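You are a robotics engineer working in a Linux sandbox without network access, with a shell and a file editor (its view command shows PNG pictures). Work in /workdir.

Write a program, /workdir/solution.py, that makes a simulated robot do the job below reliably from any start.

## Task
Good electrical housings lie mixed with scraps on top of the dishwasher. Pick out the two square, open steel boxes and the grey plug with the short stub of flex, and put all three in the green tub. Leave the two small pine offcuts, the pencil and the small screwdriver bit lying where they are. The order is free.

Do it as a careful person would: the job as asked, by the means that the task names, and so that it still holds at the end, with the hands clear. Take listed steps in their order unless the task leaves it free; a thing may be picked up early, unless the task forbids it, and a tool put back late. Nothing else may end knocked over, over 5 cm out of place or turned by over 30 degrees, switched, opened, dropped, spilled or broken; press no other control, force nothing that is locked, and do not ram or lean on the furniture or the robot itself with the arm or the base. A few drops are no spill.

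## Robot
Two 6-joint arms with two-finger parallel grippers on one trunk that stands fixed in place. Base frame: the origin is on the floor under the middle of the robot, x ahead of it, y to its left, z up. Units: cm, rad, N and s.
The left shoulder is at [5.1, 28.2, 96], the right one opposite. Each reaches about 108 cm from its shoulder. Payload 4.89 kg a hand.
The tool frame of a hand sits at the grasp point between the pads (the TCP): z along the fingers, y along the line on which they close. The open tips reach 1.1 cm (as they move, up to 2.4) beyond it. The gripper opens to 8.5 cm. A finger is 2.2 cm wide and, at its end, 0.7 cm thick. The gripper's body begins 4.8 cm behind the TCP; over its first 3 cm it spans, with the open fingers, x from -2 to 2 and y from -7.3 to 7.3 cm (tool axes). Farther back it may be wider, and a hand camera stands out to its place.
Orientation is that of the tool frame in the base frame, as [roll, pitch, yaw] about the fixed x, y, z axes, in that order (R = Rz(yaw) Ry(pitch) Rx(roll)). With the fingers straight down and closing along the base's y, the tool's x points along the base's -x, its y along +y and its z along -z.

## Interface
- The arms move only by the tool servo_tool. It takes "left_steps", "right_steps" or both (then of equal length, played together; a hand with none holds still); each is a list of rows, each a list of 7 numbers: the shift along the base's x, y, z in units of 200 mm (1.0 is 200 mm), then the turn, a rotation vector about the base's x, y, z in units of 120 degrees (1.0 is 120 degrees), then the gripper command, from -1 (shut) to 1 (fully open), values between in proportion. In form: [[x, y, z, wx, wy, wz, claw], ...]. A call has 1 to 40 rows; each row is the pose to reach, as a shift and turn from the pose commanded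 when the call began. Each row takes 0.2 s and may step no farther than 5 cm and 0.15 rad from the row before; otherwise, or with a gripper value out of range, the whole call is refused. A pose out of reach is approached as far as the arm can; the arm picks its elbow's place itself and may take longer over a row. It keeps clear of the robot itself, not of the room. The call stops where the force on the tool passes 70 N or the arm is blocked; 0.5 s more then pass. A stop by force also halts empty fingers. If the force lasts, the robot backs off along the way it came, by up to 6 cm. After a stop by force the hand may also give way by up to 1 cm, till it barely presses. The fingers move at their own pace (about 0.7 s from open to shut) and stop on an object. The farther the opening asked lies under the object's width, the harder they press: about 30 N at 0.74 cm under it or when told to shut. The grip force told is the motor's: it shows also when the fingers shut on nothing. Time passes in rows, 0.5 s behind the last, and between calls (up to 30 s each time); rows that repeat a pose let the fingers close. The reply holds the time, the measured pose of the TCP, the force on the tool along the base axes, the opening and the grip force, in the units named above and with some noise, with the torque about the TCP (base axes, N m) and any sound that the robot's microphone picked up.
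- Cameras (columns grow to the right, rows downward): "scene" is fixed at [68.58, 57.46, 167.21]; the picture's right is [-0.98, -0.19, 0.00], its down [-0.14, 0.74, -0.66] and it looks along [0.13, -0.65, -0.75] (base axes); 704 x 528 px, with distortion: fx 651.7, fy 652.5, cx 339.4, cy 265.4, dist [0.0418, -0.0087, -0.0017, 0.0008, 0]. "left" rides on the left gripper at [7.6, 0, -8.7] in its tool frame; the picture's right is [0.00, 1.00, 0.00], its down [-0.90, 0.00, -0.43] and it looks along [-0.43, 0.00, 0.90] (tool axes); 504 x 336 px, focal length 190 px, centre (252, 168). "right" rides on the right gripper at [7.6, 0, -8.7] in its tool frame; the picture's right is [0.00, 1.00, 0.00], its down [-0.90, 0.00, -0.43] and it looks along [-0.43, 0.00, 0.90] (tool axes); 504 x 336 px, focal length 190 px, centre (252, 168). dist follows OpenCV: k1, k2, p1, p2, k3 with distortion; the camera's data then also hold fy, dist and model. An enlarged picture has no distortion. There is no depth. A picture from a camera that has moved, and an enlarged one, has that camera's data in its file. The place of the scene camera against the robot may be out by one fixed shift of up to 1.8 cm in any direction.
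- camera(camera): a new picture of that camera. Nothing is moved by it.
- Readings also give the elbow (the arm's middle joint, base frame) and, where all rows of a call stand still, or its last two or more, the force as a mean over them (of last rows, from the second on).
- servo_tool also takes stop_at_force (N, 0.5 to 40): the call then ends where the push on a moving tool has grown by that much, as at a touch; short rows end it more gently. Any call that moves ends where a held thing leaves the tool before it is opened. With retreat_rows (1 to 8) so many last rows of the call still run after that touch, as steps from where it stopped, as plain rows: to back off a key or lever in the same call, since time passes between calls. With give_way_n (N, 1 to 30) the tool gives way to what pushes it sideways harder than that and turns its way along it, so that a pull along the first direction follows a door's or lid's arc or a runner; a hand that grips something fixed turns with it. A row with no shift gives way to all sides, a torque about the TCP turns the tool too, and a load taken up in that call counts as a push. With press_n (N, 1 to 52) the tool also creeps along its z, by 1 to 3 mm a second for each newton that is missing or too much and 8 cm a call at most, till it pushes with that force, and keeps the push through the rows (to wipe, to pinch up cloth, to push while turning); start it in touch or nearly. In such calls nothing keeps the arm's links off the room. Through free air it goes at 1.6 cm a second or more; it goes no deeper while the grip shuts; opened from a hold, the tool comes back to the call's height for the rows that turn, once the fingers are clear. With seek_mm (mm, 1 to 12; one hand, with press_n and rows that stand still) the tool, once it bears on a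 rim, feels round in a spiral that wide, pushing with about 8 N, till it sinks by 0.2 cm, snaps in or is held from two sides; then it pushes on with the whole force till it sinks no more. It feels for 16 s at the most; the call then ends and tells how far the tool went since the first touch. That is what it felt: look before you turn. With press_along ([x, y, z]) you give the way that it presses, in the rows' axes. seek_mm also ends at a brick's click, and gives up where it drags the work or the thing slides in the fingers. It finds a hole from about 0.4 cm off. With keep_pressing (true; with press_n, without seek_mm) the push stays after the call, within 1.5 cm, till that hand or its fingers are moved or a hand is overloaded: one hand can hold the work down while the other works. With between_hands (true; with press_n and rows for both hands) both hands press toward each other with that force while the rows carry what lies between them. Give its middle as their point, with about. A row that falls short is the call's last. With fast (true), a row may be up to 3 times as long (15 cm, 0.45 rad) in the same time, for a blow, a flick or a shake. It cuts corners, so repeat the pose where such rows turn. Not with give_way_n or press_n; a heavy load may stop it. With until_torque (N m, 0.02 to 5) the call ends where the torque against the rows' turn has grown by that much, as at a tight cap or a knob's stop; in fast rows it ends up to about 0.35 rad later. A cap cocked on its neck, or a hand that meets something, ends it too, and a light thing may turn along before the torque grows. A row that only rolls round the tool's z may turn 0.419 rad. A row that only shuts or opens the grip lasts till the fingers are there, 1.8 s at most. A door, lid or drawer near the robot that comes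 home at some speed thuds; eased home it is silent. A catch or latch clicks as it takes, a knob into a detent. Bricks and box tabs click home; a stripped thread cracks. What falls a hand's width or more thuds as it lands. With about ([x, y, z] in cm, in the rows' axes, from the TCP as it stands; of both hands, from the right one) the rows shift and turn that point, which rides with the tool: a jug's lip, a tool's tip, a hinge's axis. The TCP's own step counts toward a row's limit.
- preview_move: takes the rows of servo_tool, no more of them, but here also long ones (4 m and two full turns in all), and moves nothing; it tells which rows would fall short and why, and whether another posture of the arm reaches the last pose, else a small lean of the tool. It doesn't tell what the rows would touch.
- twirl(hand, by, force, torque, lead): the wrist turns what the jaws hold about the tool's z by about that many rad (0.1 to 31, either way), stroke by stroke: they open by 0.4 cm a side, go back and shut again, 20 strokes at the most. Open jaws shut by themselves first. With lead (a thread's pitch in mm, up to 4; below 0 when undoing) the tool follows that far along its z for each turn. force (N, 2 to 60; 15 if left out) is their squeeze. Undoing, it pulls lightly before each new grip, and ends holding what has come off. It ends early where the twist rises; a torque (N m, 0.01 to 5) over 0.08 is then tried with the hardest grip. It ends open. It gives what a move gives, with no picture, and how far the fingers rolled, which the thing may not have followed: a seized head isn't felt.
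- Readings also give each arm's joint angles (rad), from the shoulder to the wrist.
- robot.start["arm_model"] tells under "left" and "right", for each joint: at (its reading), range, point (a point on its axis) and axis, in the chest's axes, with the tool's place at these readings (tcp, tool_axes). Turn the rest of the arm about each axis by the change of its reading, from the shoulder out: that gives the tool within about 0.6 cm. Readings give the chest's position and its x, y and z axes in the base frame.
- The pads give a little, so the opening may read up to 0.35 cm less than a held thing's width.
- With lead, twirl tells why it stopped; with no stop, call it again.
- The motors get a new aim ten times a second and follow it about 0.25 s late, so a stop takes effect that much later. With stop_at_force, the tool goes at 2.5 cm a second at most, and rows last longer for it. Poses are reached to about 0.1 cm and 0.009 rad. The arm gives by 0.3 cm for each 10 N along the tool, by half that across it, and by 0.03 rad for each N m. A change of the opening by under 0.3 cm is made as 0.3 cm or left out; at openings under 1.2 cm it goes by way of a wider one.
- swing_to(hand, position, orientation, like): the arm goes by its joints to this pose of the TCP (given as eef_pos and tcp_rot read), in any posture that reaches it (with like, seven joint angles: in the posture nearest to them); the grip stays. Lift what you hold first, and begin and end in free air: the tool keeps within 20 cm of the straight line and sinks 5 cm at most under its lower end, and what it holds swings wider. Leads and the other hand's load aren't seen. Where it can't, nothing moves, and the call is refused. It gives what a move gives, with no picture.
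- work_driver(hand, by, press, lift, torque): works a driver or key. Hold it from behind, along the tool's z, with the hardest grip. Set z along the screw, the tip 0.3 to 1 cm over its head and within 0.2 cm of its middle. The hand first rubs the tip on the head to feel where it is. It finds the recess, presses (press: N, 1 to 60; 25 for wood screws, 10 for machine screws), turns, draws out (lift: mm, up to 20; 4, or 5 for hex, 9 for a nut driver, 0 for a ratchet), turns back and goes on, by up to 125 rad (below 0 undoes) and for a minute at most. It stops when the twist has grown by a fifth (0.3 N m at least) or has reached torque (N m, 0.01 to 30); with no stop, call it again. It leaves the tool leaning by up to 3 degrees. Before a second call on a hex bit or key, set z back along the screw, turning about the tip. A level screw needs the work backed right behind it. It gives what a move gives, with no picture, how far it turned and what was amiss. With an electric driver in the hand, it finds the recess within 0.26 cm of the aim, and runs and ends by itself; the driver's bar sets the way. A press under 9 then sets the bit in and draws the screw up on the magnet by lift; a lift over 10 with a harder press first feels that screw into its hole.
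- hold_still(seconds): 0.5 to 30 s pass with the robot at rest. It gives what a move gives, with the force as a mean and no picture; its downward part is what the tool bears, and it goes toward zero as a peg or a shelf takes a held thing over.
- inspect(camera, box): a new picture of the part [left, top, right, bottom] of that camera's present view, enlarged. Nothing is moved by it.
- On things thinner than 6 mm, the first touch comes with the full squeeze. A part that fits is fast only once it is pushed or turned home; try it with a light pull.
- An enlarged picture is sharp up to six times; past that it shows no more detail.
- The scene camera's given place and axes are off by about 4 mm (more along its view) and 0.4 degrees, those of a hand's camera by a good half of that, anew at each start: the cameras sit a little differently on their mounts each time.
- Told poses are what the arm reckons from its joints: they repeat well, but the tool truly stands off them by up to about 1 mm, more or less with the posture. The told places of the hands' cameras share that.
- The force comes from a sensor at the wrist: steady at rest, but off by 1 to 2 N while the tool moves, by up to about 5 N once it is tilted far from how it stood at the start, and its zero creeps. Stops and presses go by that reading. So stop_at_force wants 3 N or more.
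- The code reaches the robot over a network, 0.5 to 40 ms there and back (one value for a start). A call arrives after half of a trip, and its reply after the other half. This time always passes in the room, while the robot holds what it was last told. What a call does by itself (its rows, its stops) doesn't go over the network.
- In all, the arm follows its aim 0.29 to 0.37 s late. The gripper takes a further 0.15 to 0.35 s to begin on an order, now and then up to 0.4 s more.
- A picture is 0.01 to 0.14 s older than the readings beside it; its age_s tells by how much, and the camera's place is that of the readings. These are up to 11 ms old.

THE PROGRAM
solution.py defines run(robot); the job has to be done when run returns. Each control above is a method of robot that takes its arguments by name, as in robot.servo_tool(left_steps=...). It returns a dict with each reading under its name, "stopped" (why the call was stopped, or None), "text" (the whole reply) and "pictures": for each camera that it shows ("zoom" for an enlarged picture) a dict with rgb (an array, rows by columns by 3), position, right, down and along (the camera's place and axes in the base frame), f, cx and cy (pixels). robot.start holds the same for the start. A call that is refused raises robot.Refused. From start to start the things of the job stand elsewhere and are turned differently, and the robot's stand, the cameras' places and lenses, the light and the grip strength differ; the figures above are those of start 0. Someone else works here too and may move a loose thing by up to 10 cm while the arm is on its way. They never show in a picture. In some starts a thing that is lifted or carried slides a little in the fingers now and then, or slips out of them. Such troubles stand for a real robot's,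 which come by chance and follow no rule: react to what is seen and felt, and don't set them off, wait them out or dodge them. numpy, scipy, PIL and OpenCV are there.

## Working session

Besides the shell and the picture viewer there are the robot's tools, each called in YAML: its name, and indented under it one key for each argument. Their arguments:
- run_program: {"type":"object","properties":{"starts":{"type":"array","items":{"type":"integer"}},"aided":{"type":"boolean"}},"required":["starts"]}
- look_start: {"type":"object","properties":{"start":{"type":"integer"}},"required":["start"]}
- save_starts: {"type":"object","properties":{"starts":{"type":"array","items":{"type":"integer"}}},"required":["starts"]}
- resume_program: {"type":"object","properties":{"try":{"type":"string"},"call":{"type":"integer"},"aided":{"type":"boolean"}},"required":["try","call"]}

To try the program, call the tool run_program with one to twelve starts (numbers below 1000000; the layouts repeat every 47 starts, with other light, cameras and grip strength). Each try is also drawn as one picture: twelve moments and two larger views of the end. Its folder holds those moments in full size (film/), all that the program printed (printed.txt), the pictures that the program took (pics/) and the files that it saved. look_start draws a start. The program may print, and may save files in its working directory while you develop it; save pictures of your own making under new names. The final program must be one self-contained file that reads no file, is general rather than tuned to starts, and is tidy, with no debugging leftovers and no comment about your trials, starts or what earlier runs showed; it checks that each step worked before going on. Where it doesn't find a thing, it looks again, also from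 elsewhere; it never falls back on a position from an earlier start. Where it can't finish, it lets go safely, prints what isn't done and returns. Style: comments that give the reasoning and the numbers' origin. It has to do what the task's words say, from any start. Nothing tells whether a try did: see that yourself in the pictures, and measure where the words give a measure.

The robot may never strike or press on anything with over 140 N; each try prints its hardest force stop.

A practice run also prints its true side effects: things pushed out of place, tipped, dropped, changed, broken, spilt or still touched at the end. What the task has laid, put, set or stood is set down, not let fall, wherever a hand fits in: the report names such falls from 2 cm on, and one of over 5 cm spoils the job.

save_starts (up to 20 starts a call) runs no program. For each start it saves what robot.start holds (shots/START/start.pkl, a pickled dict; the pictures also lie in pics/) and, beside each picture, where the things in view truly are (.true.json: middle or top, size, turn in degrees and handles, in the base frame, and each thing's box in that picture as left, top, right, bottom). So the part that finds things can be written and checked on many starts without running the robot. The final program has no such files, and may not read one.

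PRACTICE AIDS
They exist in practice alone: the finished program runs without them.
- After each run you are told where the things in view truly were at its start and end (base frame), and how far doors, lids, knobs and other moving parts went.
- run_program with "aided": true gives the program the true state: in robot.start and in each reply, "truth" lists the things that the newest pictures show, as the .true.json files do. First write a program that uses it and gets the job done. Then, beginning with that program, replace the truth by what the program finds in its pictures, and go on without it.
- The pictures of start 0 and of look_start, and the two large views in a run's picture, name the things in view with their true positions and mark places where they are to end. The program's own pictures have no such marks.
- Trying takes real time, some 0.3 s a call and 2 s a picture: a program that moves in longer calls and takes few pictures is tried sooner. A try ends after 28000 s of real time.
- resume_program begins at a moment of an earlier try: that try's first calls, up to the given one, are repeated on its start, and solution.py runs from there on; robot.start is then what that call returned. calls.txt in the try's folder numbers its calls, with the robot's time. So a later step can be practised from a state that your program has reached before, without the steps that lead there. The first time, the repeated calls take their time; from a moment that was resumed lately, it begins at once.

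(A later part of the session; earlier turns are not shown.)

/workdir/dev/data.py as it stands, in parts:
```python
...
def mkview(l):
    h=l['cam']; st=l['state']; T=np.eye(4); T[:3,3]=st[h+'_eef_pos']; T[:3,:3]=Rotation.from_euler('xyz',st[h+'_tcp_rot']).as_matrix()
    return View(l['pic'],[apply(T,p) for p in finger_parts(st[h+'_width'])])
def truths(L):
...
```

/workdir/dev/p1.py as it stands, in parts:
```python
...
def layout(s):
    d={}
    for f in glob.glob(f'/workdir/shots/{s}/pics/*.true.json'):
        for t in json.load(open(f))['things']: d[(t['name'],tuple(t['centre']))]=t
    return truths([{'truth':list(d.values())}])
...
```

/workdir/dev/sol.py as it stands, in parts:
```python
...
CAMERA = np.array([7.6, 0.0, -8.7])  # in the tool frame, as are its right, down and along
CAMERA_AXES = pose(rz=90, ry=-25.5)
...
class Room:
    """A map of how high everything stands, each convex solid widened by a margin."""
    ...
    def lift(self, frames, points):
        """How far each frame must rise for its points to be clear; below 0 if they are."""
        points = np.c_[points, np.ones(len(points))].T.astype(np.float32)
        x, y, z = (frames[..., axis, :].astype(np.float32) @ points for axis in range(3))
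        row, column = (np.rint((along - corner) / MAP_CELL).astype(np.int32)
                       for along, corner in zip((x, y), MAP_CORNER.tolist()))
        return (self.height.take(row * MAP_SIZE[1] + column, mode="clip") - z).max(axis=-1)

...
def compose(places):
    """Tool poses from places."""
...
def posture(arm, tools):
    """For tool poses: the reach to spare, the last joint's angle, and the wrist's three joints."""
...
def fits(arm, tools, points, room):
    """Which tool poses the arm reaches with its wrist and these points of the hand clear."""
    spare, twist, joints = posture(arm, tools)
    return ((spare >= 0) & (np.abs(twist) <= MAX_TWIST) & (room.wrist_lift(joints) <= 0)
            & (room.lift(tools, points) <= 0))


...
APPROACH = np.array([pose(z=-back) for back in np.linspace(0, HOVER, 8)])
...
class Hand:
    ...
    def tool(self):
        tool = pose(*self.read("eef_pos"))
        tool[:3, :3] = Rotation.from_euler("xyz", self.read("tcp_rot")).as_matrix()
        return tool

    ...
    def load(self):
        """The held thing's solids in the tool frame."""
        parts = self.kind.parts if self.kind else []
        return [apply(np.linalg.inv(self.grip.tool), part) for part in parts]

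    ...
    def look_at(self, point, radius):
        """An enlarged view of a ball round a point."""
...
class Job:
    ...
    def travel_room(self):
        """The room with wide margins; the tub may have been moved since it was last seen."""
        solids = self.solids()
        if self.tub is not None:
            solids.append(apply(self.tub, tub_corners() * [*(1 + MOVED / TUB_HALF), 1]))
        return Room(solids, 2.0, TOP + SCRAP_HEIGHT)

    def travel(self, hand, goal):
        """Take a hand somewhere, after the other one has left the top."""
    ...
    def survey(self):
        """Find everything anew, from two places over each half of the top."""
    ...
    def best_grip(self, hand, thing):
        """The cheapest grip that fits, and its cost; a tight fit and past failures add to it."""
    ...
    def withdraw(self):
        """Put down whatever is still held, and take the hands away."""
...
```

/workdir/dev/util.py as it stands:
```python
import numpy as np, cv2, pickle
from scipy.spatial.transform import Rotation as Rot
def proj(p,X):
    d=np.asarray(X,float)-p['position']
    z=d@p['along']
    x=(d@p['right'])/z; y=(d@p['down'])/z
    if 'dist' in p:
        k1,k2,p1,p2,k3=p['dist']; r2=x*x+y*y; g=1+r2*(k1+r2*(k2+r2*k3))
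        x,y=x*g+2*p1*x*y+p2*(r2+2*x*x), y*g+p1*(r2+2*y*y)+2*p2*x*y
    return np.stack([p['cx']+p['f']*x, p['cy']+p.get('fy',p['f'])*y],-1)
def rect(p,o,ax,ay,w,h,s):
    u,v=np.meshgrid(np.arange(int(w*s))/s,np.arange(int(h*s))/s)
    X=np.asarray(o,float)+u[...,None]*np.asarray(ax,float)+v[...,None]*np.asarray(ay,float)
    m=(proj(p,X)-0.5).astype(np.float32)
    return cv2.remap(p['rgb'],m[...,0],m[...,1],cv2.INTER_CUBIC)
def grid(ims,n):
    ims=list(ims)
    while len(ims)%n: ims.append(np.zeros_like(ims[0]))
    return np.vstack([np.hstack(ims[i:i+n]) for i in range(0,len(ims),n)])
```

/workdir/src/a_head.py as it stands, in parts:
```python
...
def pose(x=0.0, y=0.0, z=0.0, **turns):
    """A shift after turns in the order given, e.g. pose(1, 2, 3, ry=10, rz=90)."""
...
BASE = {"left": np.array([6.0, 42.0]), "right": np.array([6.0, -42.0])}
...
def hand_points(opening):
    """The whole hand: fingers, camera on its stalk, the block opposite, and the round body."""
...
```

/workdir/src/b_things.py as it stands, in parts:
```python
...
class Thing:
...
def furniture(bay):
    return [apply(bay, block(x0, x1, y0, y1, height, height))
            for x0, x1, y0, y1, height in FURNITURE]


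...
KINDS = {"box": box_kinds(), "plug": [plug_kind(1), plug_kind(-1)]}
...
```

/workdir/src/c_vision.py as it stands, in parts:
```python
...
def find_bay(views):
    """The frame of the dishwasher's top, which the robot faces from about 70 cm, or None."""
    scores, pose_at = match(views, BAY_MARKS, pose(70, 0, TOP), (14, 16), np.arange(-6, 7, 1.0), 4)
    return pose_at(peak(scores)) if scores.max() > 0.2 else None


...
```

```bash
cd /workdir; cat src/e_job.py
```

```text
# ---------------------------------------------------------------------------- moving

TOUCH = 4.0         # above the force sensor's noise in motion, and far too little to harm
FREE_STEP, LOADED_STEP, NEAR_STEP, TOUCH_STEP = 4.0, 2.0, 0.5, 0.2      # cm a row
TURN_STEP = 6.0     # a row may turn by 8.6 degrees
CALL_ROWS = 24      # so that one call turns by less than half a turn


class Hand:
    """One arm: its moves, its camera and what it holds."""

    def __init__(self, robot, arm):
        self.robot, self.arm, self.reading = robot, arm, robot.start
        self.opening = FULL_OPENING
        self.kind = self.grip = None
        self.rest = pose(48, -25 * INWARD[arm], 118) @ FINGERS_DOWN     # in front of the top

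    def read(self, name):
        return self.reading[f"{self.arm}_{name}"]

    @property
    def tool(self):
        tool = pose(*self.read("eef_pos"))
        tool[:3, :3] = Rotation.from_euler("xyz", self.read("tcp_rot")).as_matrix()
        return tool

    @property
    def load(self):
        """The held thing's solids in the tool frame."""
        parts = self.kind.parts if self.kind else []
        return [apply(np.linalg.inv(self.grip.tool), part) for part in parts]

    @property
    def bulk(self):
        """All that travels with the tool, whatever the opening."""
        return np.vstack([hand_points(0), hand_points(FULL_OPENING), *self.load])

    def play(self, tools, **guard):
        """Send tool poses as rows; gives the reason for a stop, or None."""
        start, claw = self.tool, 2 * self.opening / FULL_OPENING - 1
        shifts = (tools[:, :3, 3] - start[:3, 3]) / 20
        turns = Rotation.from_matrix(tools[:, :3, :3] @ start[:3, :3].T).as_rotvec()
        rows = np.c_[shifts, np.degrees(turns) / 120, np.full(len(tools), claw)].tolist()
        try:
            self.reading = self.robot.servo_tool(**{f"{self.arm}_steps": rows}, **guard)
        except self.robot.Refused as refusal:
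            raise Setback(f"a move was refused ({refusal})") from refusal
        stopped = self.reading["stopped"]
        if self.kind and (self.read("width") < self.grip.width / 2
                          or "left the tool" in (stopped or "")):
            print("  slip", np.round(start[:3, 3]), np.round(self.tool[:3, 3]), self.read("width"), stopped, self.reading.get("sound"))  # DEBUG
            name, self.kind = self.kind.name, None
            raise Setback(f"the {name} slipped from the {self.arm} hand")
        return stopped

    def follow(self, places, step, **guard):
        """Move through places at so many cm a row; gives the reason for a stop, or None."""
        here = decompose(self.arm, self.tool)
        path = within_reach(self.arm, paced(np.vstack([here, places]), 0.5, 2.0)[1:])
        tools = compose(paced(np.vstack([here, path]), step, TURN_STEP)[1:])
        for first in range(0, len(tools), CALL_ROWS):
            rows = tools[first:first + CALL_ROWS]
            stopped = self.play(np.array([*rows, rows[-1]]), **guard)   # to let the arm settle
            if stopped:
                return stopped
        return None

    def go(self, places, step):
        """Move through free air."""
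        stopped = self.follow(places, step)
        if stopped or gap(self.tool, compose(places)[-1])[0] > 1.0:
            raise Setback(f"the {self.arm} hand did not get where it was sent ({stopped})")

    def straight(self, tool, step):
        self.go(decompose(self.arm, tool), step)

    def feel(self, tool, step):
        """Move straight to a pose, but only till something is touched; tells whether it was."""
        return bool(self.follow(decompose(self.arm, tool), step, stop_at_force=TOUCH))

    def set_opening(self, opening):
        self.opening = opening
        self.play(np.array([self.tool] * 3))

    def let_go(self):
        self.kind = None
        self.set_opening(self.grip.release)

    def look(self, box=None):
        """A view of the hand's camera; with a box, of that part enlarged."""
        if box is None:
            picture = self.robot.camera(camera=self.arm)["pictures"][self.arm]
        else:
            picture = self.robot.inspect(camera=self.arm, box=box)["pictures"]["zoom"]
        covering = finger_parts(self.read("width")) + self.load
        return View(picture, [apply(self.tool, part) for part in covering])

    def look_at(self, point, radius):
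        """An enlarged view of a ball round a point."""
        camera = self.tool @ pose(*CAMERA) @ CAMERA_AXES
        x, y, depth = apply(np.linalg.inv(camera), [point])[0]
        half = np.array([1.5, 1]) * min(PICTURE_HALF[1], FOCAL_LENGTH * radius / depth)
        middle = np.clip(PICTURE_HALF + FOCAL_LENGTH * np.array([x, y]) / depth,
                         half, 2 * PICTURE_HALF - half)
        return self.look([int(edge) for edge in (*(middle - half), *(middle + half))])


# ---------------------------------------------------------------------------- the job

WANTED = ["box", "box", "plug"]     # the light plug goes in last, on top
LIKELY, POSSIBLE, CONFIRMED = 0.45, 0.33, 0.55      # scores; a clear match is above 0.6
EASY_GRIP = 1.7     # above a kind's cheapest grip: pitched by 20 degrees and tight, no worse
MOVED = 9.0         # with the margin for travel, more than anything gets moved by others
TUB_MARGIN = 0.6    # to the tub's walls: twice the error of a hand camera's place
MAX_STEPS = 30
# x, y (toward the arm's own side), z and lean of the TCP, for the front and the back of the top.
SURVEY_PLACES = np.array([(72, 17, 116, 4), (88, 14, 113, 22)])


class Job:
    def __init__(self, robot):
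        self.hands = [Hand(robot, arm) for arm in ("right", "left")]
        self.bay = self.tub = self.inside = None
        self.things, self.scraps, self.contents = [], [], []
        self.missing = list(WANTED)         # what is not yet in the tub
        self.carried = None                 # what was picked up last and is not accounted for
        self.failures = collections.Counter()       # of each grip
        self.setbacks = 0                   # since the last thing went into the tub
        self.searches = 0
        self.surveyed = False

    # ------------------------------------------------------------------ getting about

    def solids(self, but=None):
        solids = [solid for thing in self.things if thing is not but for solid in thing.solids]
        if self.bay is not None:
            solids += furniture(self.bay)
        if self.tub is not None:
            solids += tub_solids(self.tub) + [apply(self.tub, part) for part in self.contents]
        return solids

    def travel_room(self):
        """The room with wide margins; the tub may have been moved since it was last seen."""
        solids = self.solids()
        if self.tub is not None:
            solids.append(apply(self.tub, tub_corners() * [*(1 + MOVED / TUB_HALF), 1]))
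        return Room(solids, 2.0, TOP + SCRAP_HEIGHT)

    def travel(self, hand, goal):
        """Take a hand somewhere, after the other one has left the top."""
        for other in self.hands:
            if other is not hand and goal is not hand.rest and gap(other.tool, other.rest)[0] > 10:
                self.travel(other, other.rest)
        ends = [decompose(hand.arm, tool) for tool in (hand.tool, goal)]
        hand.go(route(hand.arm, *ends, hand.bulk, self.travel_room()),
                LOADED_STEP if hand.kind else FREE_STEP)

    def nearest_hand(self, point):
        return min(self.hands, key=lambda hand: math.dist(BASE[hand.arm], point[:2]))

    @property
    def placer(self):
        """The hand that reaches into the tub."""
        return self.nearest_hand(self.tub[:3, 3])

    # ------------------------------------------------------------------ looking

    def look_down(self, hand, point, height, radius):
        self.travel(hand, viewpoint(hand.arm, point, height, hand.bulk, self.travel_room()))
        return hand.look_at(point, radius)

    def survey(self):
        """Find everything anew, from two places over each half of the top."""
        views = []
        shift = [(0, 0, 0, 0), (-5, -6, 4, 4), (3, 3, 2, 5)][self.setbacks // 2 % 3]
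        for hand in self.hands:
            hand.opening, inward = FULL_OPENING, INWARD[hand.arm]
            for x, y, z, lean in SURVEY_PLACES + shift:
                self.travel(hand, pose(x, -inward * y, z, ry=-lean) @ FINGERS_DOWN)
                # The part of the picture above the fingers, toward the middle of the top.
                views.append(hand.look([84 + 30 * inward, 0, 420 + 30 * inward, 224]))
        if self.bay is None:
            self.bay = find_bay(views)
        if self.bay is None:
            raise Setback("the dishwasher's top is not seen")
        middle = self.bay @ pose(*BAY_MIDDLE)
        if not self.locate_tub(views, middle):
            raise Setback("the tub is not seen")
        self.things = []
        self.note_things(views, middle, BAY_HALF, LIKELY)
        for view in views:
            view.hide([apply(self.tub, tub_corners())]
                      + [solid for thing in self.things for solid in thing.solids])
        self.scraps = find_scraps(views, self.bay)
        self.surveyed = True

    def search(self):
        """Look steeply down on each quarter of the top, for what the survey has not shown."""
        self.searches += 1
        for spot in ((35, 13), (12, 13), (12, -14), (35, -14)):
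            frame = self.bay @ pose(*spot)
            hand = self.nearest_hand(frame[:3, 3])
            view = self.look_down(hand, frame[:3, 3], 27 + 5 * self.searches, 22)
            self.note_things([view], frame, (15, 16), LIKELY if self.searches == 1 else POSSIBLE)
            if self.things:
                return

    def note_things(self, views, frame, span, least_score):
        """Add what the views show on the top; unusual ways of lying count for what is missing."""
        def known():
            return sum(thing.kind.name == name for thing in self.things)

        for view in views:
            view.hide([apply(self.tub, tub_corners()[12:])])    # its mouth: that is done with
        for name, (usual, *others) in KINDS.items():
            for kinds, most in (([usual], WANTED.count(name)), (others, self.missing.count(name))):
                found = [thing for kind in kinds if known() < most
                         for thing in find_things(views, kind, frame, span, most)]
                print("  found", name, [(round(t.score, 2), *np.round(t.pose[:2, 3]).tolist()) for t in found]) if found else 0  # DEBUG
                for thing in sorted(found, key=lambda thing: -thing.score):
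                    if (thing.score > least_score and known() < most
                            and all(gap(thing.pose, other.pose)[0] > 4 for other in self.things)):
                        self.things.append(thing)
            self.missing += [name] * (known() - self.missing.count(name))
        base = BASE[self.placer.arm]
        self.things.sort(key=lambda thing: (WANTED.index(thing.kind.name),
                                            math.dist(thing.pose[:2, 3], base)))

    def locate_tub(self, views, around):
        """Update the tub's pose; its two ends look alike, so they keep their names."""
        tub = find_tub(views, around)
        if tub is not None:
            turned = self.tub is not None and gap(tub, self.tub)[1] > 90
            self.tub = tub @ pose(rz=180) if turned else tub
            print("  tub", np.round(tub[:2, 3], 1), round(tub_misfit(views, tub), 2))  # DEBUG
        return tub is not None

    def look_at_tub(self):
        """Measure the tub from straight above, with the camera of the hand that goes in."""
        for height, radius in ((18, 15), (22, 25), (18, 15)):
            before = self.tub
            view = self.look_down(self.placer, apply(before, [(0, 0, TUB_HEIGHT)])[0],
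                                  height, radius)
            if self.locate_tub([view], before) and gap(self.tub, before)[0] < 2.5:
                return view
        raise Setback("the tub is not where it stood")

    def look_into_tub(self):
        """Note what lies in the tub; gives the square cm that are brighter than last time."""
        self.placer.opening = FULL_OPENING
        view = self.look_at_tub()
        before, (self.inside, self.contents) = self.inside, tub_contents(view, self.tub)
        gain = 0 if before is None else (self.inside - before > 0.3).sum() / 25
        print("  inside", len(self.contents), gain)  # DEBUG
        return gain

    # ------------------------------------------------------------------ handling

    def best_grip(self, hand, thing):
        """The cheapest grip that fits, and its cost; a tight fit and past failures add to it."""
        solids = self.solids(but=thing)
        rooms = {0.0: Room(solids + self.scraps, 1.2), 0.6: Room(solids, 0.5),
                 4.0: Room(solids, 0.1)}
        best, least = None, math.inf
        for grip in thing.kind.grips:
            twist = posture(hand.arm, thing.pose @ grip.tool)[1]
            cost = grip.cost + 0.4 * self.failures[grip] + abs(twist) / 2000
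            for extra, room in rooms.items():
                if cost + extra < least and grip_fits(hand.arm, thing.pose, grip, room):
                    best, least = grip, cost + extra
        return best, least

    def pick(self, hand, thing, grip):
        """Grip a thing and lift it off; False if from close by the grip proves not to fit."""
        name, hand.opening = thing.kind.name, grip.opening
        self.travel(hand, thing.pose @ grip.tool @ pose(z=-HOVER))
        view = hand.look_at(thing.pose[:3, 3], 12)
        seen = find_again(view, thing.kind, thing.pose)
        print("  close", name, round(seen.score, 2), np.round(seen.pose[:2, 3], 1), np.round(gap(seen.pose, thing.pose), 1), "tub", round(tub_misfit([view], self.tub), 2))  # DEBUG
        self.failures[grip] += 1    # taken back when the thing is in the hand
        if seen.score < CONFIRMED:
            raise Setback(f"the {name} is not where it lay")
        if tub_misfit([view], self.tub) > 0.45:
            raise Setback("the tub is not where it stood")
        thing.pose = seen.pose
        if not grip_fits(hand.arm, thing.pose, grip, Room(self.solids(but=thing), 0.1)):
            return False
        goal = thing.pose @ grip.tool
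        hand.straight(goal @ pose(z=-6), LOADED_STEP)
        hand.feel(goal, NEAR_STEP)
        trouble = f"the fingers met something on the way to the {name}"
        if gap(hand.tool, goal)[0] < 0.7:
            hand.set_opening(0)
            print("  shut", hand.read("width"), hand.read("finger_force"), hand.read("wrist_force"))  # DEBUG
            if max(grip.width - 0.6, grip.width / 2) < hand.read("width") < grip.width + 0.6:
                self.failures[grip] -= 1
                self.things.remove(thing)
                hand.kind, hand.grip, self.carried = thing.kind, grip, name
                hand.straight(pose(z=2) @ hand.tool, NEAR_STEP)
                return True
            hand.set_opening(grip.opening)
            trouble = f"the fingers did not close on the {name}"
        hand.straight(goal @ pose(z=-HOVER), LOADED_STEP)
        raise Setback(trouble)

    def lay_down(self, hand):
        """Lay the held thing on a free spot where the placing hand can grip it well."""
        frame = free_spot(hand.arm, hand.tool, hand.kind, hand.grip, self.placer.arm, self.bay,
                          self.solids() + self.scraps)
        thing, goal = Thing(hand.kind, frame, 1.0), frame @ hand.grip.tool
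        self.travel(hand, pose(z=SCRAP_HEIGHT + HEADROOM) @ goal)
        hand.feel(pose(z=-0.3) @ goal, TOUCH_STEP)
        print("  laid", np.round(frame[:2, 3], 1), round(hand.tool[2, 3] - goal[2, 3], 2), hand.read("wrist_force"))  # DEBUG
        hand.let_go()
        self.things.insert(0, thing)
        hand.straight(hand.tool @ pose(z=-HOVER), LOADED_STEP)
        return thing

    def plan_release(self, kind, grip, margin):
        keep_free = 2 * BOX_HALF + margin if self.missing.count("box") > 1 else 0
        return lowest_release(self.placer.arm, kind, grip, self.tub, Room(self.solids(), margin),
                              keep_free)

    def put_in_tub(self, hand, goal):
        """Lower the held thing into the tub by feel; after a miss, try again with more room."""
        kind, margin = hand.kind, TUB_MARGIN
        pile = TOP + TUB_WALL + BOX_HEIGHT * (len(WANTED) - len(self.missing))
        for _ in range(5):
            depth = goal[2, 3] - apply(goal, np.vstack(hand.load))[:, 2].min()
            entry = decompose(hand.arm, goal)
            entry[2] = TOP + TUB_HEIGHT + HEADROOM + depth
            self.travel(hand, compose(within_reach(hand.arm, [entry]))[0])
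            planned_for = self.tub
            found = self.locate_tub([hand.look()], self.tub)
            shift, turn = gap(self.tub, planned_for)
            print("  entry", found, round(shift, 1), round(turn, 1))  # DEBUG
            if found and shift < 0.9 and turn < 4:
                above = pose(z=STRAIGHT_IN) @ goal
                touched = hand.feel(above, NEAR_STEP) or hand.feel(goal, TOUCH_STEP)
                print("  in tub lowest", round(goal[2, 3] - depth - TOP - TUB_WALL, 1), "short", round(hand.tool[2, 3] - goal[2, 3], 1), touched, np.round(decompose(hand.arm, goal)), hand.read("wrist_force"))  # DEBUG
                # A touch counts if it comes near the planned depth or on what is already in.
                arrived = not touched or hand.tool[2, 3] < max(goal[2, 3], pile + depth) + 1.8
                if arrived:
                    hand.let_go()
                way_out = [decompose(hand.arm, above)] if hand.tool[2, 3] < above[2, 3] else []
                hand.go(way_out + [entry], 1.0)
                if arrived:
                    return
                margin += 0.3
            self.look_at_tub()
            goal = self.plan_release(kind, hand.grip, margin)
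        raise Setback(f"the {kind.name} does not go into the tub")

    def fetch(self, thing):
        """Bring a thing into the tub, by way of a free spot if the placing hand needs that."""
        name, placer, relayed = thing.kind.name, self.placer, False
        for _ in range(5):
            grips = {hand: self.best_grip(hand, thing) for hand in self.hands}
            direct = grips[placer][1] < (math.inf if relayed else thing.kind.least_cost + EASY_GRIP)
            hand = placer if direct else min(grips, key=lambda hand: grips[hand][1])
            grip = grips[hand][0]
            print("fetch", name, hand.arm, direct, round(grips[hand][1], 2))  # DEBUG
            if grip is None:
                break
            goal = self.plan_release(thing.kind, grip, TUB_MARGIN) if direct else None
            if not self.pick(hand, thing, grip):
                continue
            if not direct:
                thing, relayed = self.lay_down(hand), True
                continue
            self.put_in_tub(hand, goal)
            self.look_into_tub()
            if not self.contents:
                raise Setback(f"the {name} is not seen in the tub")
            self.tick_off(name)
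            return
        raise Setback(f"no hand can grip the {name}")

    def tick_off(self, name):
        print(f"The {name} is in the tub.")
        self.missing.remove(name)
        self.carried, self.setbacks = None, 0

    def step(self):
        """Do the next part of the job; tells whether there is nothing more to try."""
        holder = next((hand for hand in self.hands if hand.kind), None)
        if holder:
            self.lay_down(holder)
        elif not self.surveyed:
            self.survey()
            on_top = sum(thing.kind.name == self.carried for thing in self.things)
            if on_top < self.missing.count(self.carried) and self.look_into_tub() > 6:
                self.tick_off(self.carried)     # it left the hand over the tub
        elif self.inside is None:
            self.look_into_tub()
        elif self.things:
            # A thing that keeps giving trouble must not hold up the others.
            self.fetch(self.things[self.setbacks // 3 % len(self.things)])
            self.surveyed = bool(self.things)   # at the end, see that nothing is left
        elif self.missing and self.searches < 3:
            self.search()
        else:
            return True
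        return False

    def withdraw(self):
        """Put down whatever is still held, and take the hands away."""
        for hand in sorted(self.hands, key=lambda hand: hand.kind is None):
            try:
                if hand.kind:
                    try:
                        self.lay_down(hand)
                    except Setback:
                        hand.feel(pose(z=TOP - hand.tool[2, 3]) @ hand.tool, TOUCH_STEP)
                        hand.let_go()
                hand.opening = FULL_OPENING
                self.travel(hand, hand.rest)
            except Setback as setback:
                print(f"While withdrawing, {setback}.")


def run(robot):
    job = Job(robot)
    for _ in range(MAX_STEPS):
        try:
            if job.step():
                break
        except Setback as setback:
            print(f"Looking again, as {setback}.")
            job.setbacks += 1
            job.surveyed = False
    job.withdraw()
    if job.missing:
        print("Not done. Not known to be in the tub: " + ", ".join(job.missing) + ".")
    else:
        print("Both boxes and the plug are in the tub.")
```

```bash
cd /workdir; ls; ls dev; ls runs 2>/dev/null | tail -20; cat dev/data.py dev/mc.py dev/p1.py dev/g.py
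```

```text
dev
pics
runs
shots
solution.py
src
start0
base.py
base2.py
build.sh
data.py
g.py
m0.png
m1.png
m1.py
m2.png
m2.py
m3.png
m3.py
m4.png
mc.py
moved.py
p1.py
s1.txt
s2.txt
sol.py
study.py
study2.py
t1.py
t2.py
t3.py
t4.py
t5.py
t6.py
util.py
v.png
009_start55
009_start56
009_start58
009_start59
009_start60
009_start61
009_start62
009_start63
009_start64
009_start65
009_start66
010_start0
011_start0
012_start0
013_start1
013_start2
013_start3
013_start4
013_start5
013_start6
import sys,glob,pickle,time; sys.path.insert(0,'/workdir/dev')
from sol import *
def mkview(l):
    h=l['cam']; st=l['state']; T=np.eye(4); T[:3,3]=st[h+'_eef_pos']; T[:3,:3]=Rotation.from_euler('xyz',st[h+'_tcp_rot']).as_matrix()
    return View(l['pic'],[apply(T,p) for p in finger_parts(st[h+'_width'])])
def truths(L):
    d={}
    for l in L:
        for t in l['truth']: d[(t['name'],tuple(t['centre']))]=t
    out={'box':[],'plug':[],'tub':[],'bay':[]}
    for t in d.values():
        c=t['centre']
        if 'back box' in t['name']: out['box'].append(pose(c[0],c[1],TOP,rz=t['yaw']))
        if 'plug' in t['name']: out['plug'].append(pose(c[0],c[1],TOP,rz=t['yaw'])@pose(-.95,3.55))
        if 'green tub' in t['name']: out['tub'].append(pose(c[0],c[1],TOP,rz=t['yaw']))
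        if 'dial' in t['name']: out['bay'].append(pose(c[0]+10,c[1]-4.6,TOP))
    return out
def err(T,Ts,sym):
    if T is None: return 'NONE'
    t=min(Ts,key=lambda t:gap(t,T)[0]); d=T[:2,3]-t[:2,3]
    a=np.degrees(np.arctan2(T[1,0],T[0,0])-np.arctan2(t[1,0],t[0,0])); a=(a+sym/2)%sym-sym/2
    return f'{d[0]:+.1f},{d[1]:+.1f},{a:+.0f}'
import json
def loadview(f,width=8.5,load=()):
    j=json.load(open(f.replace('.png','.json'))); p={k:(np.array(v) if isinstance(v,list) else v) for k,v in j.items()}
    p['rgb']=cv2.imread(f)[:,:,::-1]
    C=np.eye(4); C[:3,:3]=np.c_[p['right'],p['down'],p['along']]; C[:3,3]=p['position']
    T=C@np.linalg.inv(pose(*CAMERA)@CAMERA_AXES)
    v=View(p,[apply(T,q) for q in finger_parts(width)+list(load)]); v.tool=T
    return v
# offline: how often has a thing at a random pose some grip?
from p1 import *
rng=np.random.default_rng(int(sys.argv[1])); bad=0; n=0; hist=collections.Counter()
class H: 
    def __init__(s,a): s.arm=a
for it in range(int(sys.argv[2])):
    tr=layout(rng.integers(20)); tub=tr['tub'][0]
    bay=pose(rng.choice([66.5,71.5]),rng.choice([3.5,-1.5,-6.5]),TOP)
    if Room(furniture(bay),.1).lift(tub,tub_corners())>.1: continue
    J=Job.__new__(Job); J.bay,J.tub,J.things,J.scraps,J.contents,J.failures=bay,tub,[],[],[],collections.Counter()
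    R=Room(J.solids()+[apply(tub,tub_corners())],.1)
    for name in KINDS:
        k=KINDS[name][0]
        while 1:
            fr=bay@pose(rng.uniform(0,46),rng.uniform(-30,28),rz=rng.uniform(0,360))
            if R.lift(fr,np.vstack(k.parts))<=.01: break
        t=Thing(k,fr,1); c=min(J.best_grip(H(a),t)[1] for a in BASE); hist[name,min(int(c),6) if c<99 else 'none']+=1
        if c>99: print(name,np.round(np.linalg.inv(bay)@fr[:,3])[:2],np.round(fr[:2,3]),'tub',np.round(np.linalg.inv(tub)@fr[:,3])[:2],flush=True)
print(sorted(hist.items(),key=str))
from data import *
import json
def layout(s):
    d={}
    for f in glob.glob(f'/workdir/shots/{s}/pics/*.true.json'):
        for t in json.load(open(f))['things']: d[(t['name'],tuple(t['centre']))]=t
    return truths([{'truth':list(d.values())}])
def desc(tool,grip,tub,kind):
    T=np.linalg.inv(tub)@tool@np.linalg.inv(grip.tool); c=apply(T,[kind.parts[0].mean(0)])[0]
    sp,tw,_=posture('left',tool)
    return f'xy {c[0]:+.1f},{c[1]:+.1f} h {c[2]-.4-kind.parts[0][:,2].mean():.1f} tilt {np.degrees(np.arccos(T[2,2])):.0f} yaw {np.degrees(np.arctan2(T[1,0],T[0,0])):.0f} lean {np.degrees(np.arccos(-tool[2,2])):.0f} tw {tw:.0f}',T
if __name__=='__main__':
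  for s in map(int,sys.argv[1:]):
    tr=layout(s); tub=tr['tub'][0]; sol=tub_solids(tub)+(furniture(tr['bay'][0]) if tr['bay'] else [])
    print(s,np.round(tub[:2,3]),f'r {np.linalg.norm(tub[:2,3]-BASE["left"]):.0f} yaw {np.degrees(np.arctan2(tub[1,0],tub[0,0])):.0f}',len(tr['bay']))
    for name,keep in (('box',7.8),('box',0),('plug',0)):
        k=KINDS[name][0]; res=[]
        t0=time.time()
        for g in [g for g in k.grips if g.cost==0][:2]:
            tool=lowest_release('left',k,g,tub,Room(sol,.6),keep); c=apply(tool@np.linalg.inv(g.tool),[k.parts[0].mean(0)])[0,2]-83.35; res.append((c,tool,g))
        c,tool,g=min(res,key=lambda r:r[0]); d,T=desc(tool,g,tub,k)
        print('   ',name,' '.join(f'{r[0]:.1f}' for r in res),d,f'{(time.time()-t0)/2:.1f}s',flush=True)
        m=apply(T,[k.parts[0].mean(0)])[0]
        sol=sol+[apply(tub@pose(m[0],m[1],.4,rz=np.degrees(np.arctan2(T[1,0],T[0,0]))),k.parts[0])]
import sys; sys.path.insert(0,'/workdir/dev')
import cv2,glob
from util import grid
d=glob.glob(f'/workdir/runs/{sys.argv[1]}*')[0]
fs=sorted(glob.glob(d+'/pics/*_zoom.png')+[f for f in glob.glob(d+'/pics/*_left.png')+glob.glob(d+'/pics/*_right.png') if '000_' not in f])
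if len(sys.argv)>2: fs=[f for n in sys.argv[2:] for f in fs if int(f.split('/')[-1][:3])==int(n)]
ims=[]
for f in fs:
    im=cv2.imread(f); cv2.putText(im,f.split('/')[-1][:3],(4,16),0,.6,(0,255,255),2); ims.append(im)
g=grid(ims,3 if len(ims)<=9 else 5)
if g.shape[1]>1600: g=cv2.resize(g,None,fx=1600/g.shape[1],fy=1600/g.shape[1],interpolation=cv2.INTER_AREA)
cv2.imwrite('/workdir/dev/v.png',g)
```

```bash
cd /workdir; ls runs/013_start5 runs/013_start5/pics | head -40; cat shots/5/pics/000_scene.true.json | head -c 3000; cd dev; ../dev/../dev/true 2>/dev/null; python g.py 013_start5 | tail -1
```

```text
runs/013_start5:
calls.txt
film
film.png
pics
printed.txt
solution.py

runs/013_start5/pics:
000_left.json
000_left.png
000_right.json
000_right.png
000_scene.json
000_scene.png
003_zoom.json
003_zoom.png
006_zoom.json
006_zoom.png
010_zoom.json
010_zoom.png
012_zoom.json
012_zoom.png
015_zoom.json
015_zoom.png
018_zoom.json
018_zoom.png
026_left.json
026_left.png
035_zoom.json
035_zoom.png
039_zoom.json
039_zoom.png
055_zoom.json
055_zoom.png
064_left.json
064_left.png
068_zoom.json
068_zoom.png
072_left.json
{"time_s": 0.0, "things": [{"name": "single steel back box", "centre": [72.4, 16.2, 82.9], "size": [7.2, 7.2, 3.5], "yaw": -9.0, "tilt": 0, "foot_top_z": [81.2, 84.7], "box": [422, 314, 468, 361]}, {"name": "green tub", "centre": [88.6, 13.3, 88.4], "size": [17.0, 12.0, 14.5], "yaw": 146.0, "tilt": 0, "foot_top_z": [81.2, 95.7], "box": [345, 333, 475, 469]}, {"name": "single steel back box", "centre": [92.1, -23.5, 82.9], "size": [7.2, 7.2, 3.5], "yaw": -75.0, "tilt": 0, "foot_top_z": [81.2, 84.7], "box": [183, 336, 233, 382]}, {"name": "plug with a flex stub", "centre": [72.8, -24.5, 82.4], "size": [6.9, 12.1, 2.5], "yaw": 85.0, "tilt": 0, "foot_top_z": [81.1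, 83.6], "box": [232, 249, 277, 302]}]}
```

```bash
cd /workdir/dev; python g.py 013_start5 3 6 10 12; grep -n "found\|fetch" ../runs/013_start5/printed.txt | head -12; cat > q1.py <<'E'
from p1 import *
tr=layout(5); print(tr['bay'],tr['plug'])
bay=tr['bay'][0]; k=KINDS['plug'][0]; fr=tr['plug'][0]
print(np.linalg.inv(bay)@fr[:,3])
names='front left bracket cabR cabL back pillar'.split()
for g in k.grips:
    ap=fr@g.tool@APPROACH
    sp,tw,j=posture('right',ap)
    print(round(g.cost,1),g.opening,round(sp.min()),round(tw[0]),[ (n,round(float(Room([s],.1).lift(ap,hand_points(g.opening)).max()),1)) for n,s in zip(names,furniture(bay)) if Room([s],.1).lift(ap,hand_points(g.opening)).max()>0])
E
python q1.py
```

```text
2:  found box [(0.9, 72.0, 16.0), (0.83, 92.0, -24.0)]
3:  found plug [(0.82, 70.0, -25.0)]
6:fetch box left True 0.0
15:fetch box right False 0.04
19:fetch box left True 0.01
31:  found box [(0.23, 69.0, -24.0), (0.21, 70.0, -0.0)]
32:  found box [(0.35, 70.0, -26.0), (0.45, 69.0, -25.0)]
33:  found plug [(0.82, 70.0, -25.0)]
37:fetch plug right False inf
40:  found box [(0.22, 69.0, -24.0), (0.2, 70.0, -1.0)]
41:  found plug [(0.82, 70.0, -25.0)]
42:fetch plug right False inf
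[] [array([[  0.08715574,  -0.9961947 ,   0.        ,  69.18071087],
       [  0.9961947 ,   0.08715574,   0.        , -25.13698208],
       [  0.        ,   0.        ,   1.        ,  81.2       ],
       [  0.        ,   0.        ,   0.        ,   1.        ]])]Traceback (most recent call last):
  File "/workdir/dev/q1.py", line 3, in <module>
    bay=tr['bay'][0]; k=KINDS['plug'][0]; fr=tr['plug'][0]
        ~~~~~~~~~^^^
IndexError: list index out of range
```

View /workdir/dev/v.png

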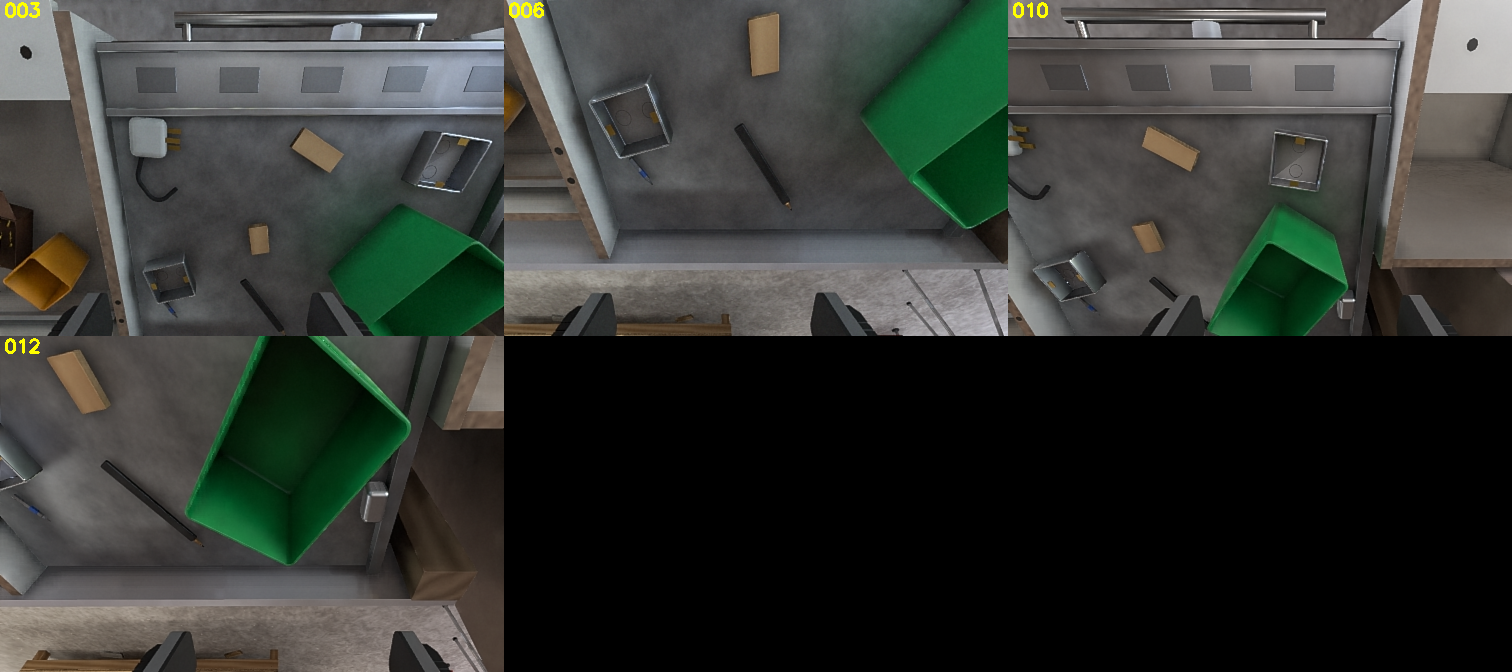

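```bash
cd /workdir/dev; ls ../runs | tr '\n' ' '; ls ../runs/009_start55; head -30 t6.py; cat > q1.py <<'E'
from p1 import *
import os
BAYS={}
for d in sorted(glob.glob('/workdir/runs/00[89]_start*')):
    s=int(d.split('start')[1])%47
    fs=glob.glob(d+'/*.pkl')
    if not fs: continue
    L=pickle.load(open(fs[0],'rb'))
    tr=truths(L)
    if tr['bay']: BAYS[s]=tr['bay'][0][:2,3].round(1).tolist()
print(BAYS)
E
python q1.py
```

```text
002_start0 003_start3 004_start3 005_start3 006_start3 007_start0 007_start1 007_start10 007_start11 007_start2 007_start3 007_start4 007_start5 007_start6 007_start7 007_start8 007_start9 008_start47 009_start52 009_start55 009_start56 009_start58 009_start59 009_start60 009_start61 009_start62 009_start63 009_start64 009_start65 009_start66 010_start0 011_start0 012_start0 013_start1 013_start2 013_start3 013_start4 013_start5 013_start6 calls.txt
film
film.png
log.pkl
pics
printed.txt
solution.py
from data import *
V=[loadview(f'../runs/012_start0/pics/{n:03d}_zoom.png') for n in (89,91,95,97)]
bay=find_bay(V); print(np.round(bay[:2,3],1))
tub=pose(102.4,16.9,TOP,rz=-8); k=KINDS['box'][0]; fr=pose(91.2,22.9,TOP,rz=81)
sol=furniture(bay)+tub_solids(tub); R=Room(sol,.5); W=Room(sol,2)
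for g in k.grips:
    if g.cost<2.1:
        A=np.array([fr@g.tool@pose(z=-b) for b in np.linspace(0,HOVER,7)]); sp,tw,j=posture('left',A)
        if R.lift(apply(A,hand_points(g.opening))).max()<=0:
          print(g.cost,np.round(decompose('left',A[0])),'spare',sp.min().round(1),'tw',tw[0].round(),'wrist',R.lift(wrist_points(j)).max().round(1),W.lift(wrist_points(j)).max().round(1),np.round(j[-1,0]))
{0: [71.5, 3.5], 5: [66.5, -1.5], 8: [66.5, -1.5], 9: [66.5, -6.5], 11: [71.5, -6.5], 12: [71.5, 3.5], 13: [66.5, -1.5], 14: [66.5, -6.5], 15: [71.5, -1.5], 16: [66.5, 3.5], 17: [71.5, -1.5], 18: [66.5, -1.5], 19: [71.5, -1.5]}
```

```bash
cd /workdir/dev; ls ../runs/007_start3; cat > lay.py <<'E'
from p1 import *
import os
out={}
for d in sorted(glob.glob('/workdir/runs/00[789]_start*')):
    s=int(d.split('start')[1])%47
    fs=glob.glob(d+'/*.pkl')
    if not fs: continue
    L=pickle.load(open(fs[0],'rb'))
    try: tr=truths(L)
    except Exception as e: print(d,e); continue
    if tr['bay']: out[s]=tr['bay'][0]
    elif s not in out:
        b=find_bay([mkview(l) for l in L if l['cam']!='scene']); print(s,np.round(b[:2,3],1)); out[s]=b
pickle.dump(out,open('bays.pkl','wb')); print(sorted(out))
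E
OMP_NUM_THREADS=1 python lay.py
```

```text
calls.txt
film
film.png
log.pkl
pics
printed.txt
solution.py
[0, 1, 2, 3, 4, 5, 6, 7, 8, 9, 10, 11, 12, 13, 14, 15, 16, 17, 18, 19]
```

```bash
cd /workdir/dev; cat > q2.py <<'E'
from p1 import *
bays=pickle.load(open('bays.pkl','rb'))
class H: 
    def __init__(s,a): s.arm=a
for s in range(20):
    tr=layout(s); J=Job.__new__(Job); J.bay,J.tub,J.scraps,J.contents,J.failures=bays[s],tr['tub'][0],[],[],collections.Counter()
    J.things=[Thing(KINDS[n][0],f,1) for n in ('box','plug') for f in tr[n]]
    o=f'{s:2d} bay {J.bay[0,3]:.1f},{J.bay[1,3]:+.1f} tub {J.tub[0,3]:.0f},{J.tub[1,3]:.0f} '
    for t in J.things:
        p=np.linalg.inv(J.bay)@t.pose[:,3]
        o+=f'| {t.kind.name} {t.pose[0,3]:5.1f},{t.pose[1,3]:+5.1f} (bay {p[0]:4.1f},{p[1]:+5.1f}) '+' '.join(f'{min(J.best_grip(H(a),t)[1],9):.1f}' for a in BASE)
    print(o,flush=True)
E
OMP_NUM_THREADS=1 python q2.py
```

```text
 0 bay 71.5,+3.5 tub 102,17 | box  85.0,+13.4 (bay 13.5, +9.9) 0.0 1.0| box  93.4,-11.8 (bay 21.9,-15.3) 2.0 0.5| plug  80.1,-18.6 (bay  8.6,-22.1) 0.5 0.0
 1 bay 66.5,-1.5 tub 93,10 | box  76.1,+11.7 (bay  9.6,+13.2) 0.0 0.0| box  86.1,-19.7 (bay 19.6,-18.2) 1.5 0.0| plug  74.6,-18.2 (bay  8.1,-16.7) 0.5 0.0
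 2 bay 66.5,-1.5 tub 100,16 | box  78.2,+21.2 (bay 11.7,+22.7) 0.0 0.5| box  99.2,-13.2 (bay 32.7,-11.7) 5.5 1.0| plug  74.1,-14.8 (bay  7.6,-13.3) 0.0 0.0
 3 bay 66.5,+3.5 tub 92,15 | box  74.9,+24.1 (bay  8.4,+20.6) 0.0 0.5| box  91.1,-20.0 (bay 24.6,-23.5) 9.0 0.0| plug  72.2,-14.3 (bay  5.7,-17.8) 0.0 0.0
 4 bay 66.5,-1.5 tub 104,17 | box  85.9,+15.6 (bay 19.4,+17.1) 0.0 1.0| box  94.2,-13.3 (bay 27.7,-11.8) 2.0 0.5| plug  79.5,-13.4 (bay 13.0,-11.9) 0.5 0.0
 5 bay 66.5,-1.5 tub 89,13 | box  72.4,+16.2 (bay  5.9,+17.7) 0.0 0.5| box  92.1,-23.5 (bay 25.6,-22.0) 9.0 0.0| plug  69.2,-25.1 (bay  2.7,-23.6) 9.0 9.0
 6 bay 66.5,+3.5 tub 101,20 | box  80.3,+24.9 (bay 13.8,+21.4) 0.0 1.0| box  91.1,-15.7 (bay 24.6,-19.2) 2.5 0.0| plug  71.2,-10.2 (bay  4.7,-13.7) 0.6 0.6
 7 bay 66.5,-1.5 tub 98,13 | box  76.2,+20.2 (bay  9.7,+21.7) 0.0 0.5| box  84.0,-15.6 (bay 17.5,-14.1) 1.0 0.0| plug  69.7,-21.1 (bay  3.2,-19.6) 1.1 0.5
 8 bay 66.5,-1.5 tub 95,16 | box  81.0, +6.7 (bay 14.5, +8.2) 0.0 0.0| box  89.5, -9.6 (bay 23.0, -8.1) 1.0 0.0| plug  77.1,-28.0 (bay 10.6,-26.5) 1.5 0.0
 9 bay 66.5,-6.5 tub 87,12 | box  72.0,+13.3 (bay  5.5,+19.8) 0.0 1.0| box  88.7,-26.1 (bay 22.2,-19.6) 9.0 0.0| plug  77.2,-18.0 (bay 10.7,-11.5) 1.0 0.0
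10 bay 66.5,-1.5 tub 90,13 | box  76.4,+20.5 (bay  9.9,+22.0) 0.0 0.5| box  95.9,-22.1 (bay 29.4,-20.6) 9.0 0.5| plug  74.0,-16.4 (bay  7.5,-14.9) 0.5 0.0
11 bay 71.5,-6.5 tub 93,-0 | box  94.2,+14.5 (bay 22.7,+21.0) 0.5 3.0| box  94.5,-26.7 (bay 23.0,-20.2) 9.0 0.0| plug  76.1,-21.5 (bay  4.6,-15.0) 1.0 0.0
12 bay 71.5,+3.5 tub 106,17 | box  83.9,+12.7 (bay 12.4, +9.2) 0.0 0.5| box  97.0,-17.9 (bay 25.5,-21.4) 5.5 0.5| plug  77.0,-17.0 (bay  5.5,-20.5) 1.0 0.6
13 bay 66.5,-1.5 tub 98,7 | box  78.4, +4.1 (bay 11.9, +5.6) 0.0 0.0| box  92.1,-23.7 (bay 25.6,-22.2) 9.0 0.0| plug  76.5,-21.2 (bay 10.0,-19.7) 1.0 0.0
14 bay 66.5,-6.5 tub 95,11 | box  80.3, +3.2 (bay 13.8, +9.7) 0.0 0.0| box  91.4,-15.1 (bay 24.9, -8.6) 2.5 0.0| plug  72.4,-16.4 (bay  5.9, -9.9) 0.0 0.0
15 bay 71.5,-1.5 tub 100,16 | box  79.4,+22.4 (bay  7.9,+23.9) 0.0 1.0| box  95.5,-20.9 (bay 24.0,-19.4) 5.5 0.5| plug  78.6,-12.3 (bay  7.1,-10.8) 0.5 0.0
16 bay 66.5,+3.5 tub 100,17 | box  74.5,+21.2 (bay  8.0,+17.7) 0.0 0.5| box 106.5, -8.3 (bay 40.0,-11.8) 9.0 3.0| plug  69.6,-21.6 (bay  3.1,-25.1) 9.0 9.0
17 bay 71.5,-1.5 tub 102,17 | box  77.4,+16.7 (bay  5.9,+18.2) 0.0 1.0| box  96.2,-16.2 (bay 24.7,-14.7) 9.0 0.5| plug  80.7,-14.4 (bay  9.2,-12.9) 1.5 0.0
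18 bay 66.5,-1.5 tub 94,12 | box  75.0,+17.3 (bay  8.5,+18.8) 0.0 0.0| box  89.7,-25.1 (bay 23.2,-23.6) 9.0 0.0| plug  75.2,-21.7 (bay  8.7,-20.2) 1.0 0.0
19 bay 71.5,-1.5 tub 102,15 | box  81.8,+20.1 (bay 10.3,+21.6) 0.0 1.5| box  91.0,-13.1 (bay 19.5,-11.6) 1.5 0.5| plug  81.6,-27.3 (bay 10.1,-25.8) 5.0 3.5
```

```bash
cd /workdir; cat > dev/x1.py <<'E'

def run(robot):
    job = Job(robot)
    job.survey()
    hand = job.hands[0]
    plug = job.things[-1]
    print(np.round(job.bay[:2, 3], 2), np.round(plug.pose[:2, 3], 2))
    p = plug.pose[:3, 3] + [1.5, 0, 1]
    for yaw, lean in ((0, (0, 0)), (90, (-35, 0)), (-90, (-25, 0)), (180, (0, 20)), (0, (0, -20))):
        tool = compose([[0, 0, 0, *lean, yaw]])[0]
        cam = tool @ pose(*CAMERA) @ CAMERA_AXES @ pose(rx=12)
        for d in (20, 23, 26, 30):
            tool[:3, 3] = p - d * cam[:3, 2] - cam[:3, 3]
            if fits("right", tool, hand.bulk, job.travel_room()):
                break
        try:
            job.travel(hand, tool)
            hand.look_at(p, 6.5)
        except Setback as e:
            print(e)
    job.withdraw()
E
cat dev/sol.py dev/x1.py > solution.py
```

```text
(no output)
```

run_program:
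  starts: [5]

```text
start 5: the program ran to its end; ended at 64 s after 26 calls; force stops 0; side effects: none; picture: runs/014_start5/film.png
truly, at the start (base frame, cm): single steel back box middle [72.4, 16.2, 82.9], turned -9.0 degrees; green tub middle [88.6, 13.3, 88.4], turned 146.0 degrees; single steel back box middle [92.1, -23.5, 82.9], turned -75.0 degrees; plug with a flex stub middle [72.8, -24.5, 82.4], turned 85.0 degrees
truly, at the end (base frame, cm): single steel back box middle [72.4, 16.2, 82.9], turned -9.0 degrees; green tub middle [88.6, 13.3, 88.4], turned 146.0 degrees; single steel back box middle [92.1, -23.5, 82.9], turned -75.0 degrees; plug with a flex stub middle [75.7, -20.5, 82.4], turned 81.0 degrees
truly, parts that move: built-in dishwasher program dial turns from 0 (shut) to 240 (open) degrees: 0 at the start, 0 to 0 on the way, 0 at the end
  tub [88.6 13.3] 0.03
  found box [(0.9, 73.0, 16.0), (0.83, 92.0, -24.0)]
  found plug [(0.83, 70.0, -25.0)]
[66.75 -1.25] [ 69.57 -25.05]
```

```bash
cd /workdir/dev; python g.py 014_start5; cat ../runs/014_start5/calls.txt | head -40
```

```text
1 1.6 s servo_tool
2 3.7 s servo_tool
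3 3.7 s inspect
4 5.6 s servo_tool
5 5.7 s inspect
6 8.8 s servo_tool
7 11.1 s servo_tool
8 11.1 s inspect
9 13.0 s servo_tool
10 13.1 s inspect
11 25.5 s servo_tool
12 28.4 s servo_tool
13 28.4 s inspect
14 32.8 s servo_tool
15 32.8 s inspect
16 38.6 s servo_tool
17 40.9 s servo_tool
18 40.9 s inspect
19 46.7 s servo_tool
20 52.0 s servo_tool
21 52.0 s inspect
22 57.8 s servo_tool
23 60.0 s servo_tool
24 60.1 s inspect
25 62.8 s servo_tool
26 63.9 s servo_tool
```

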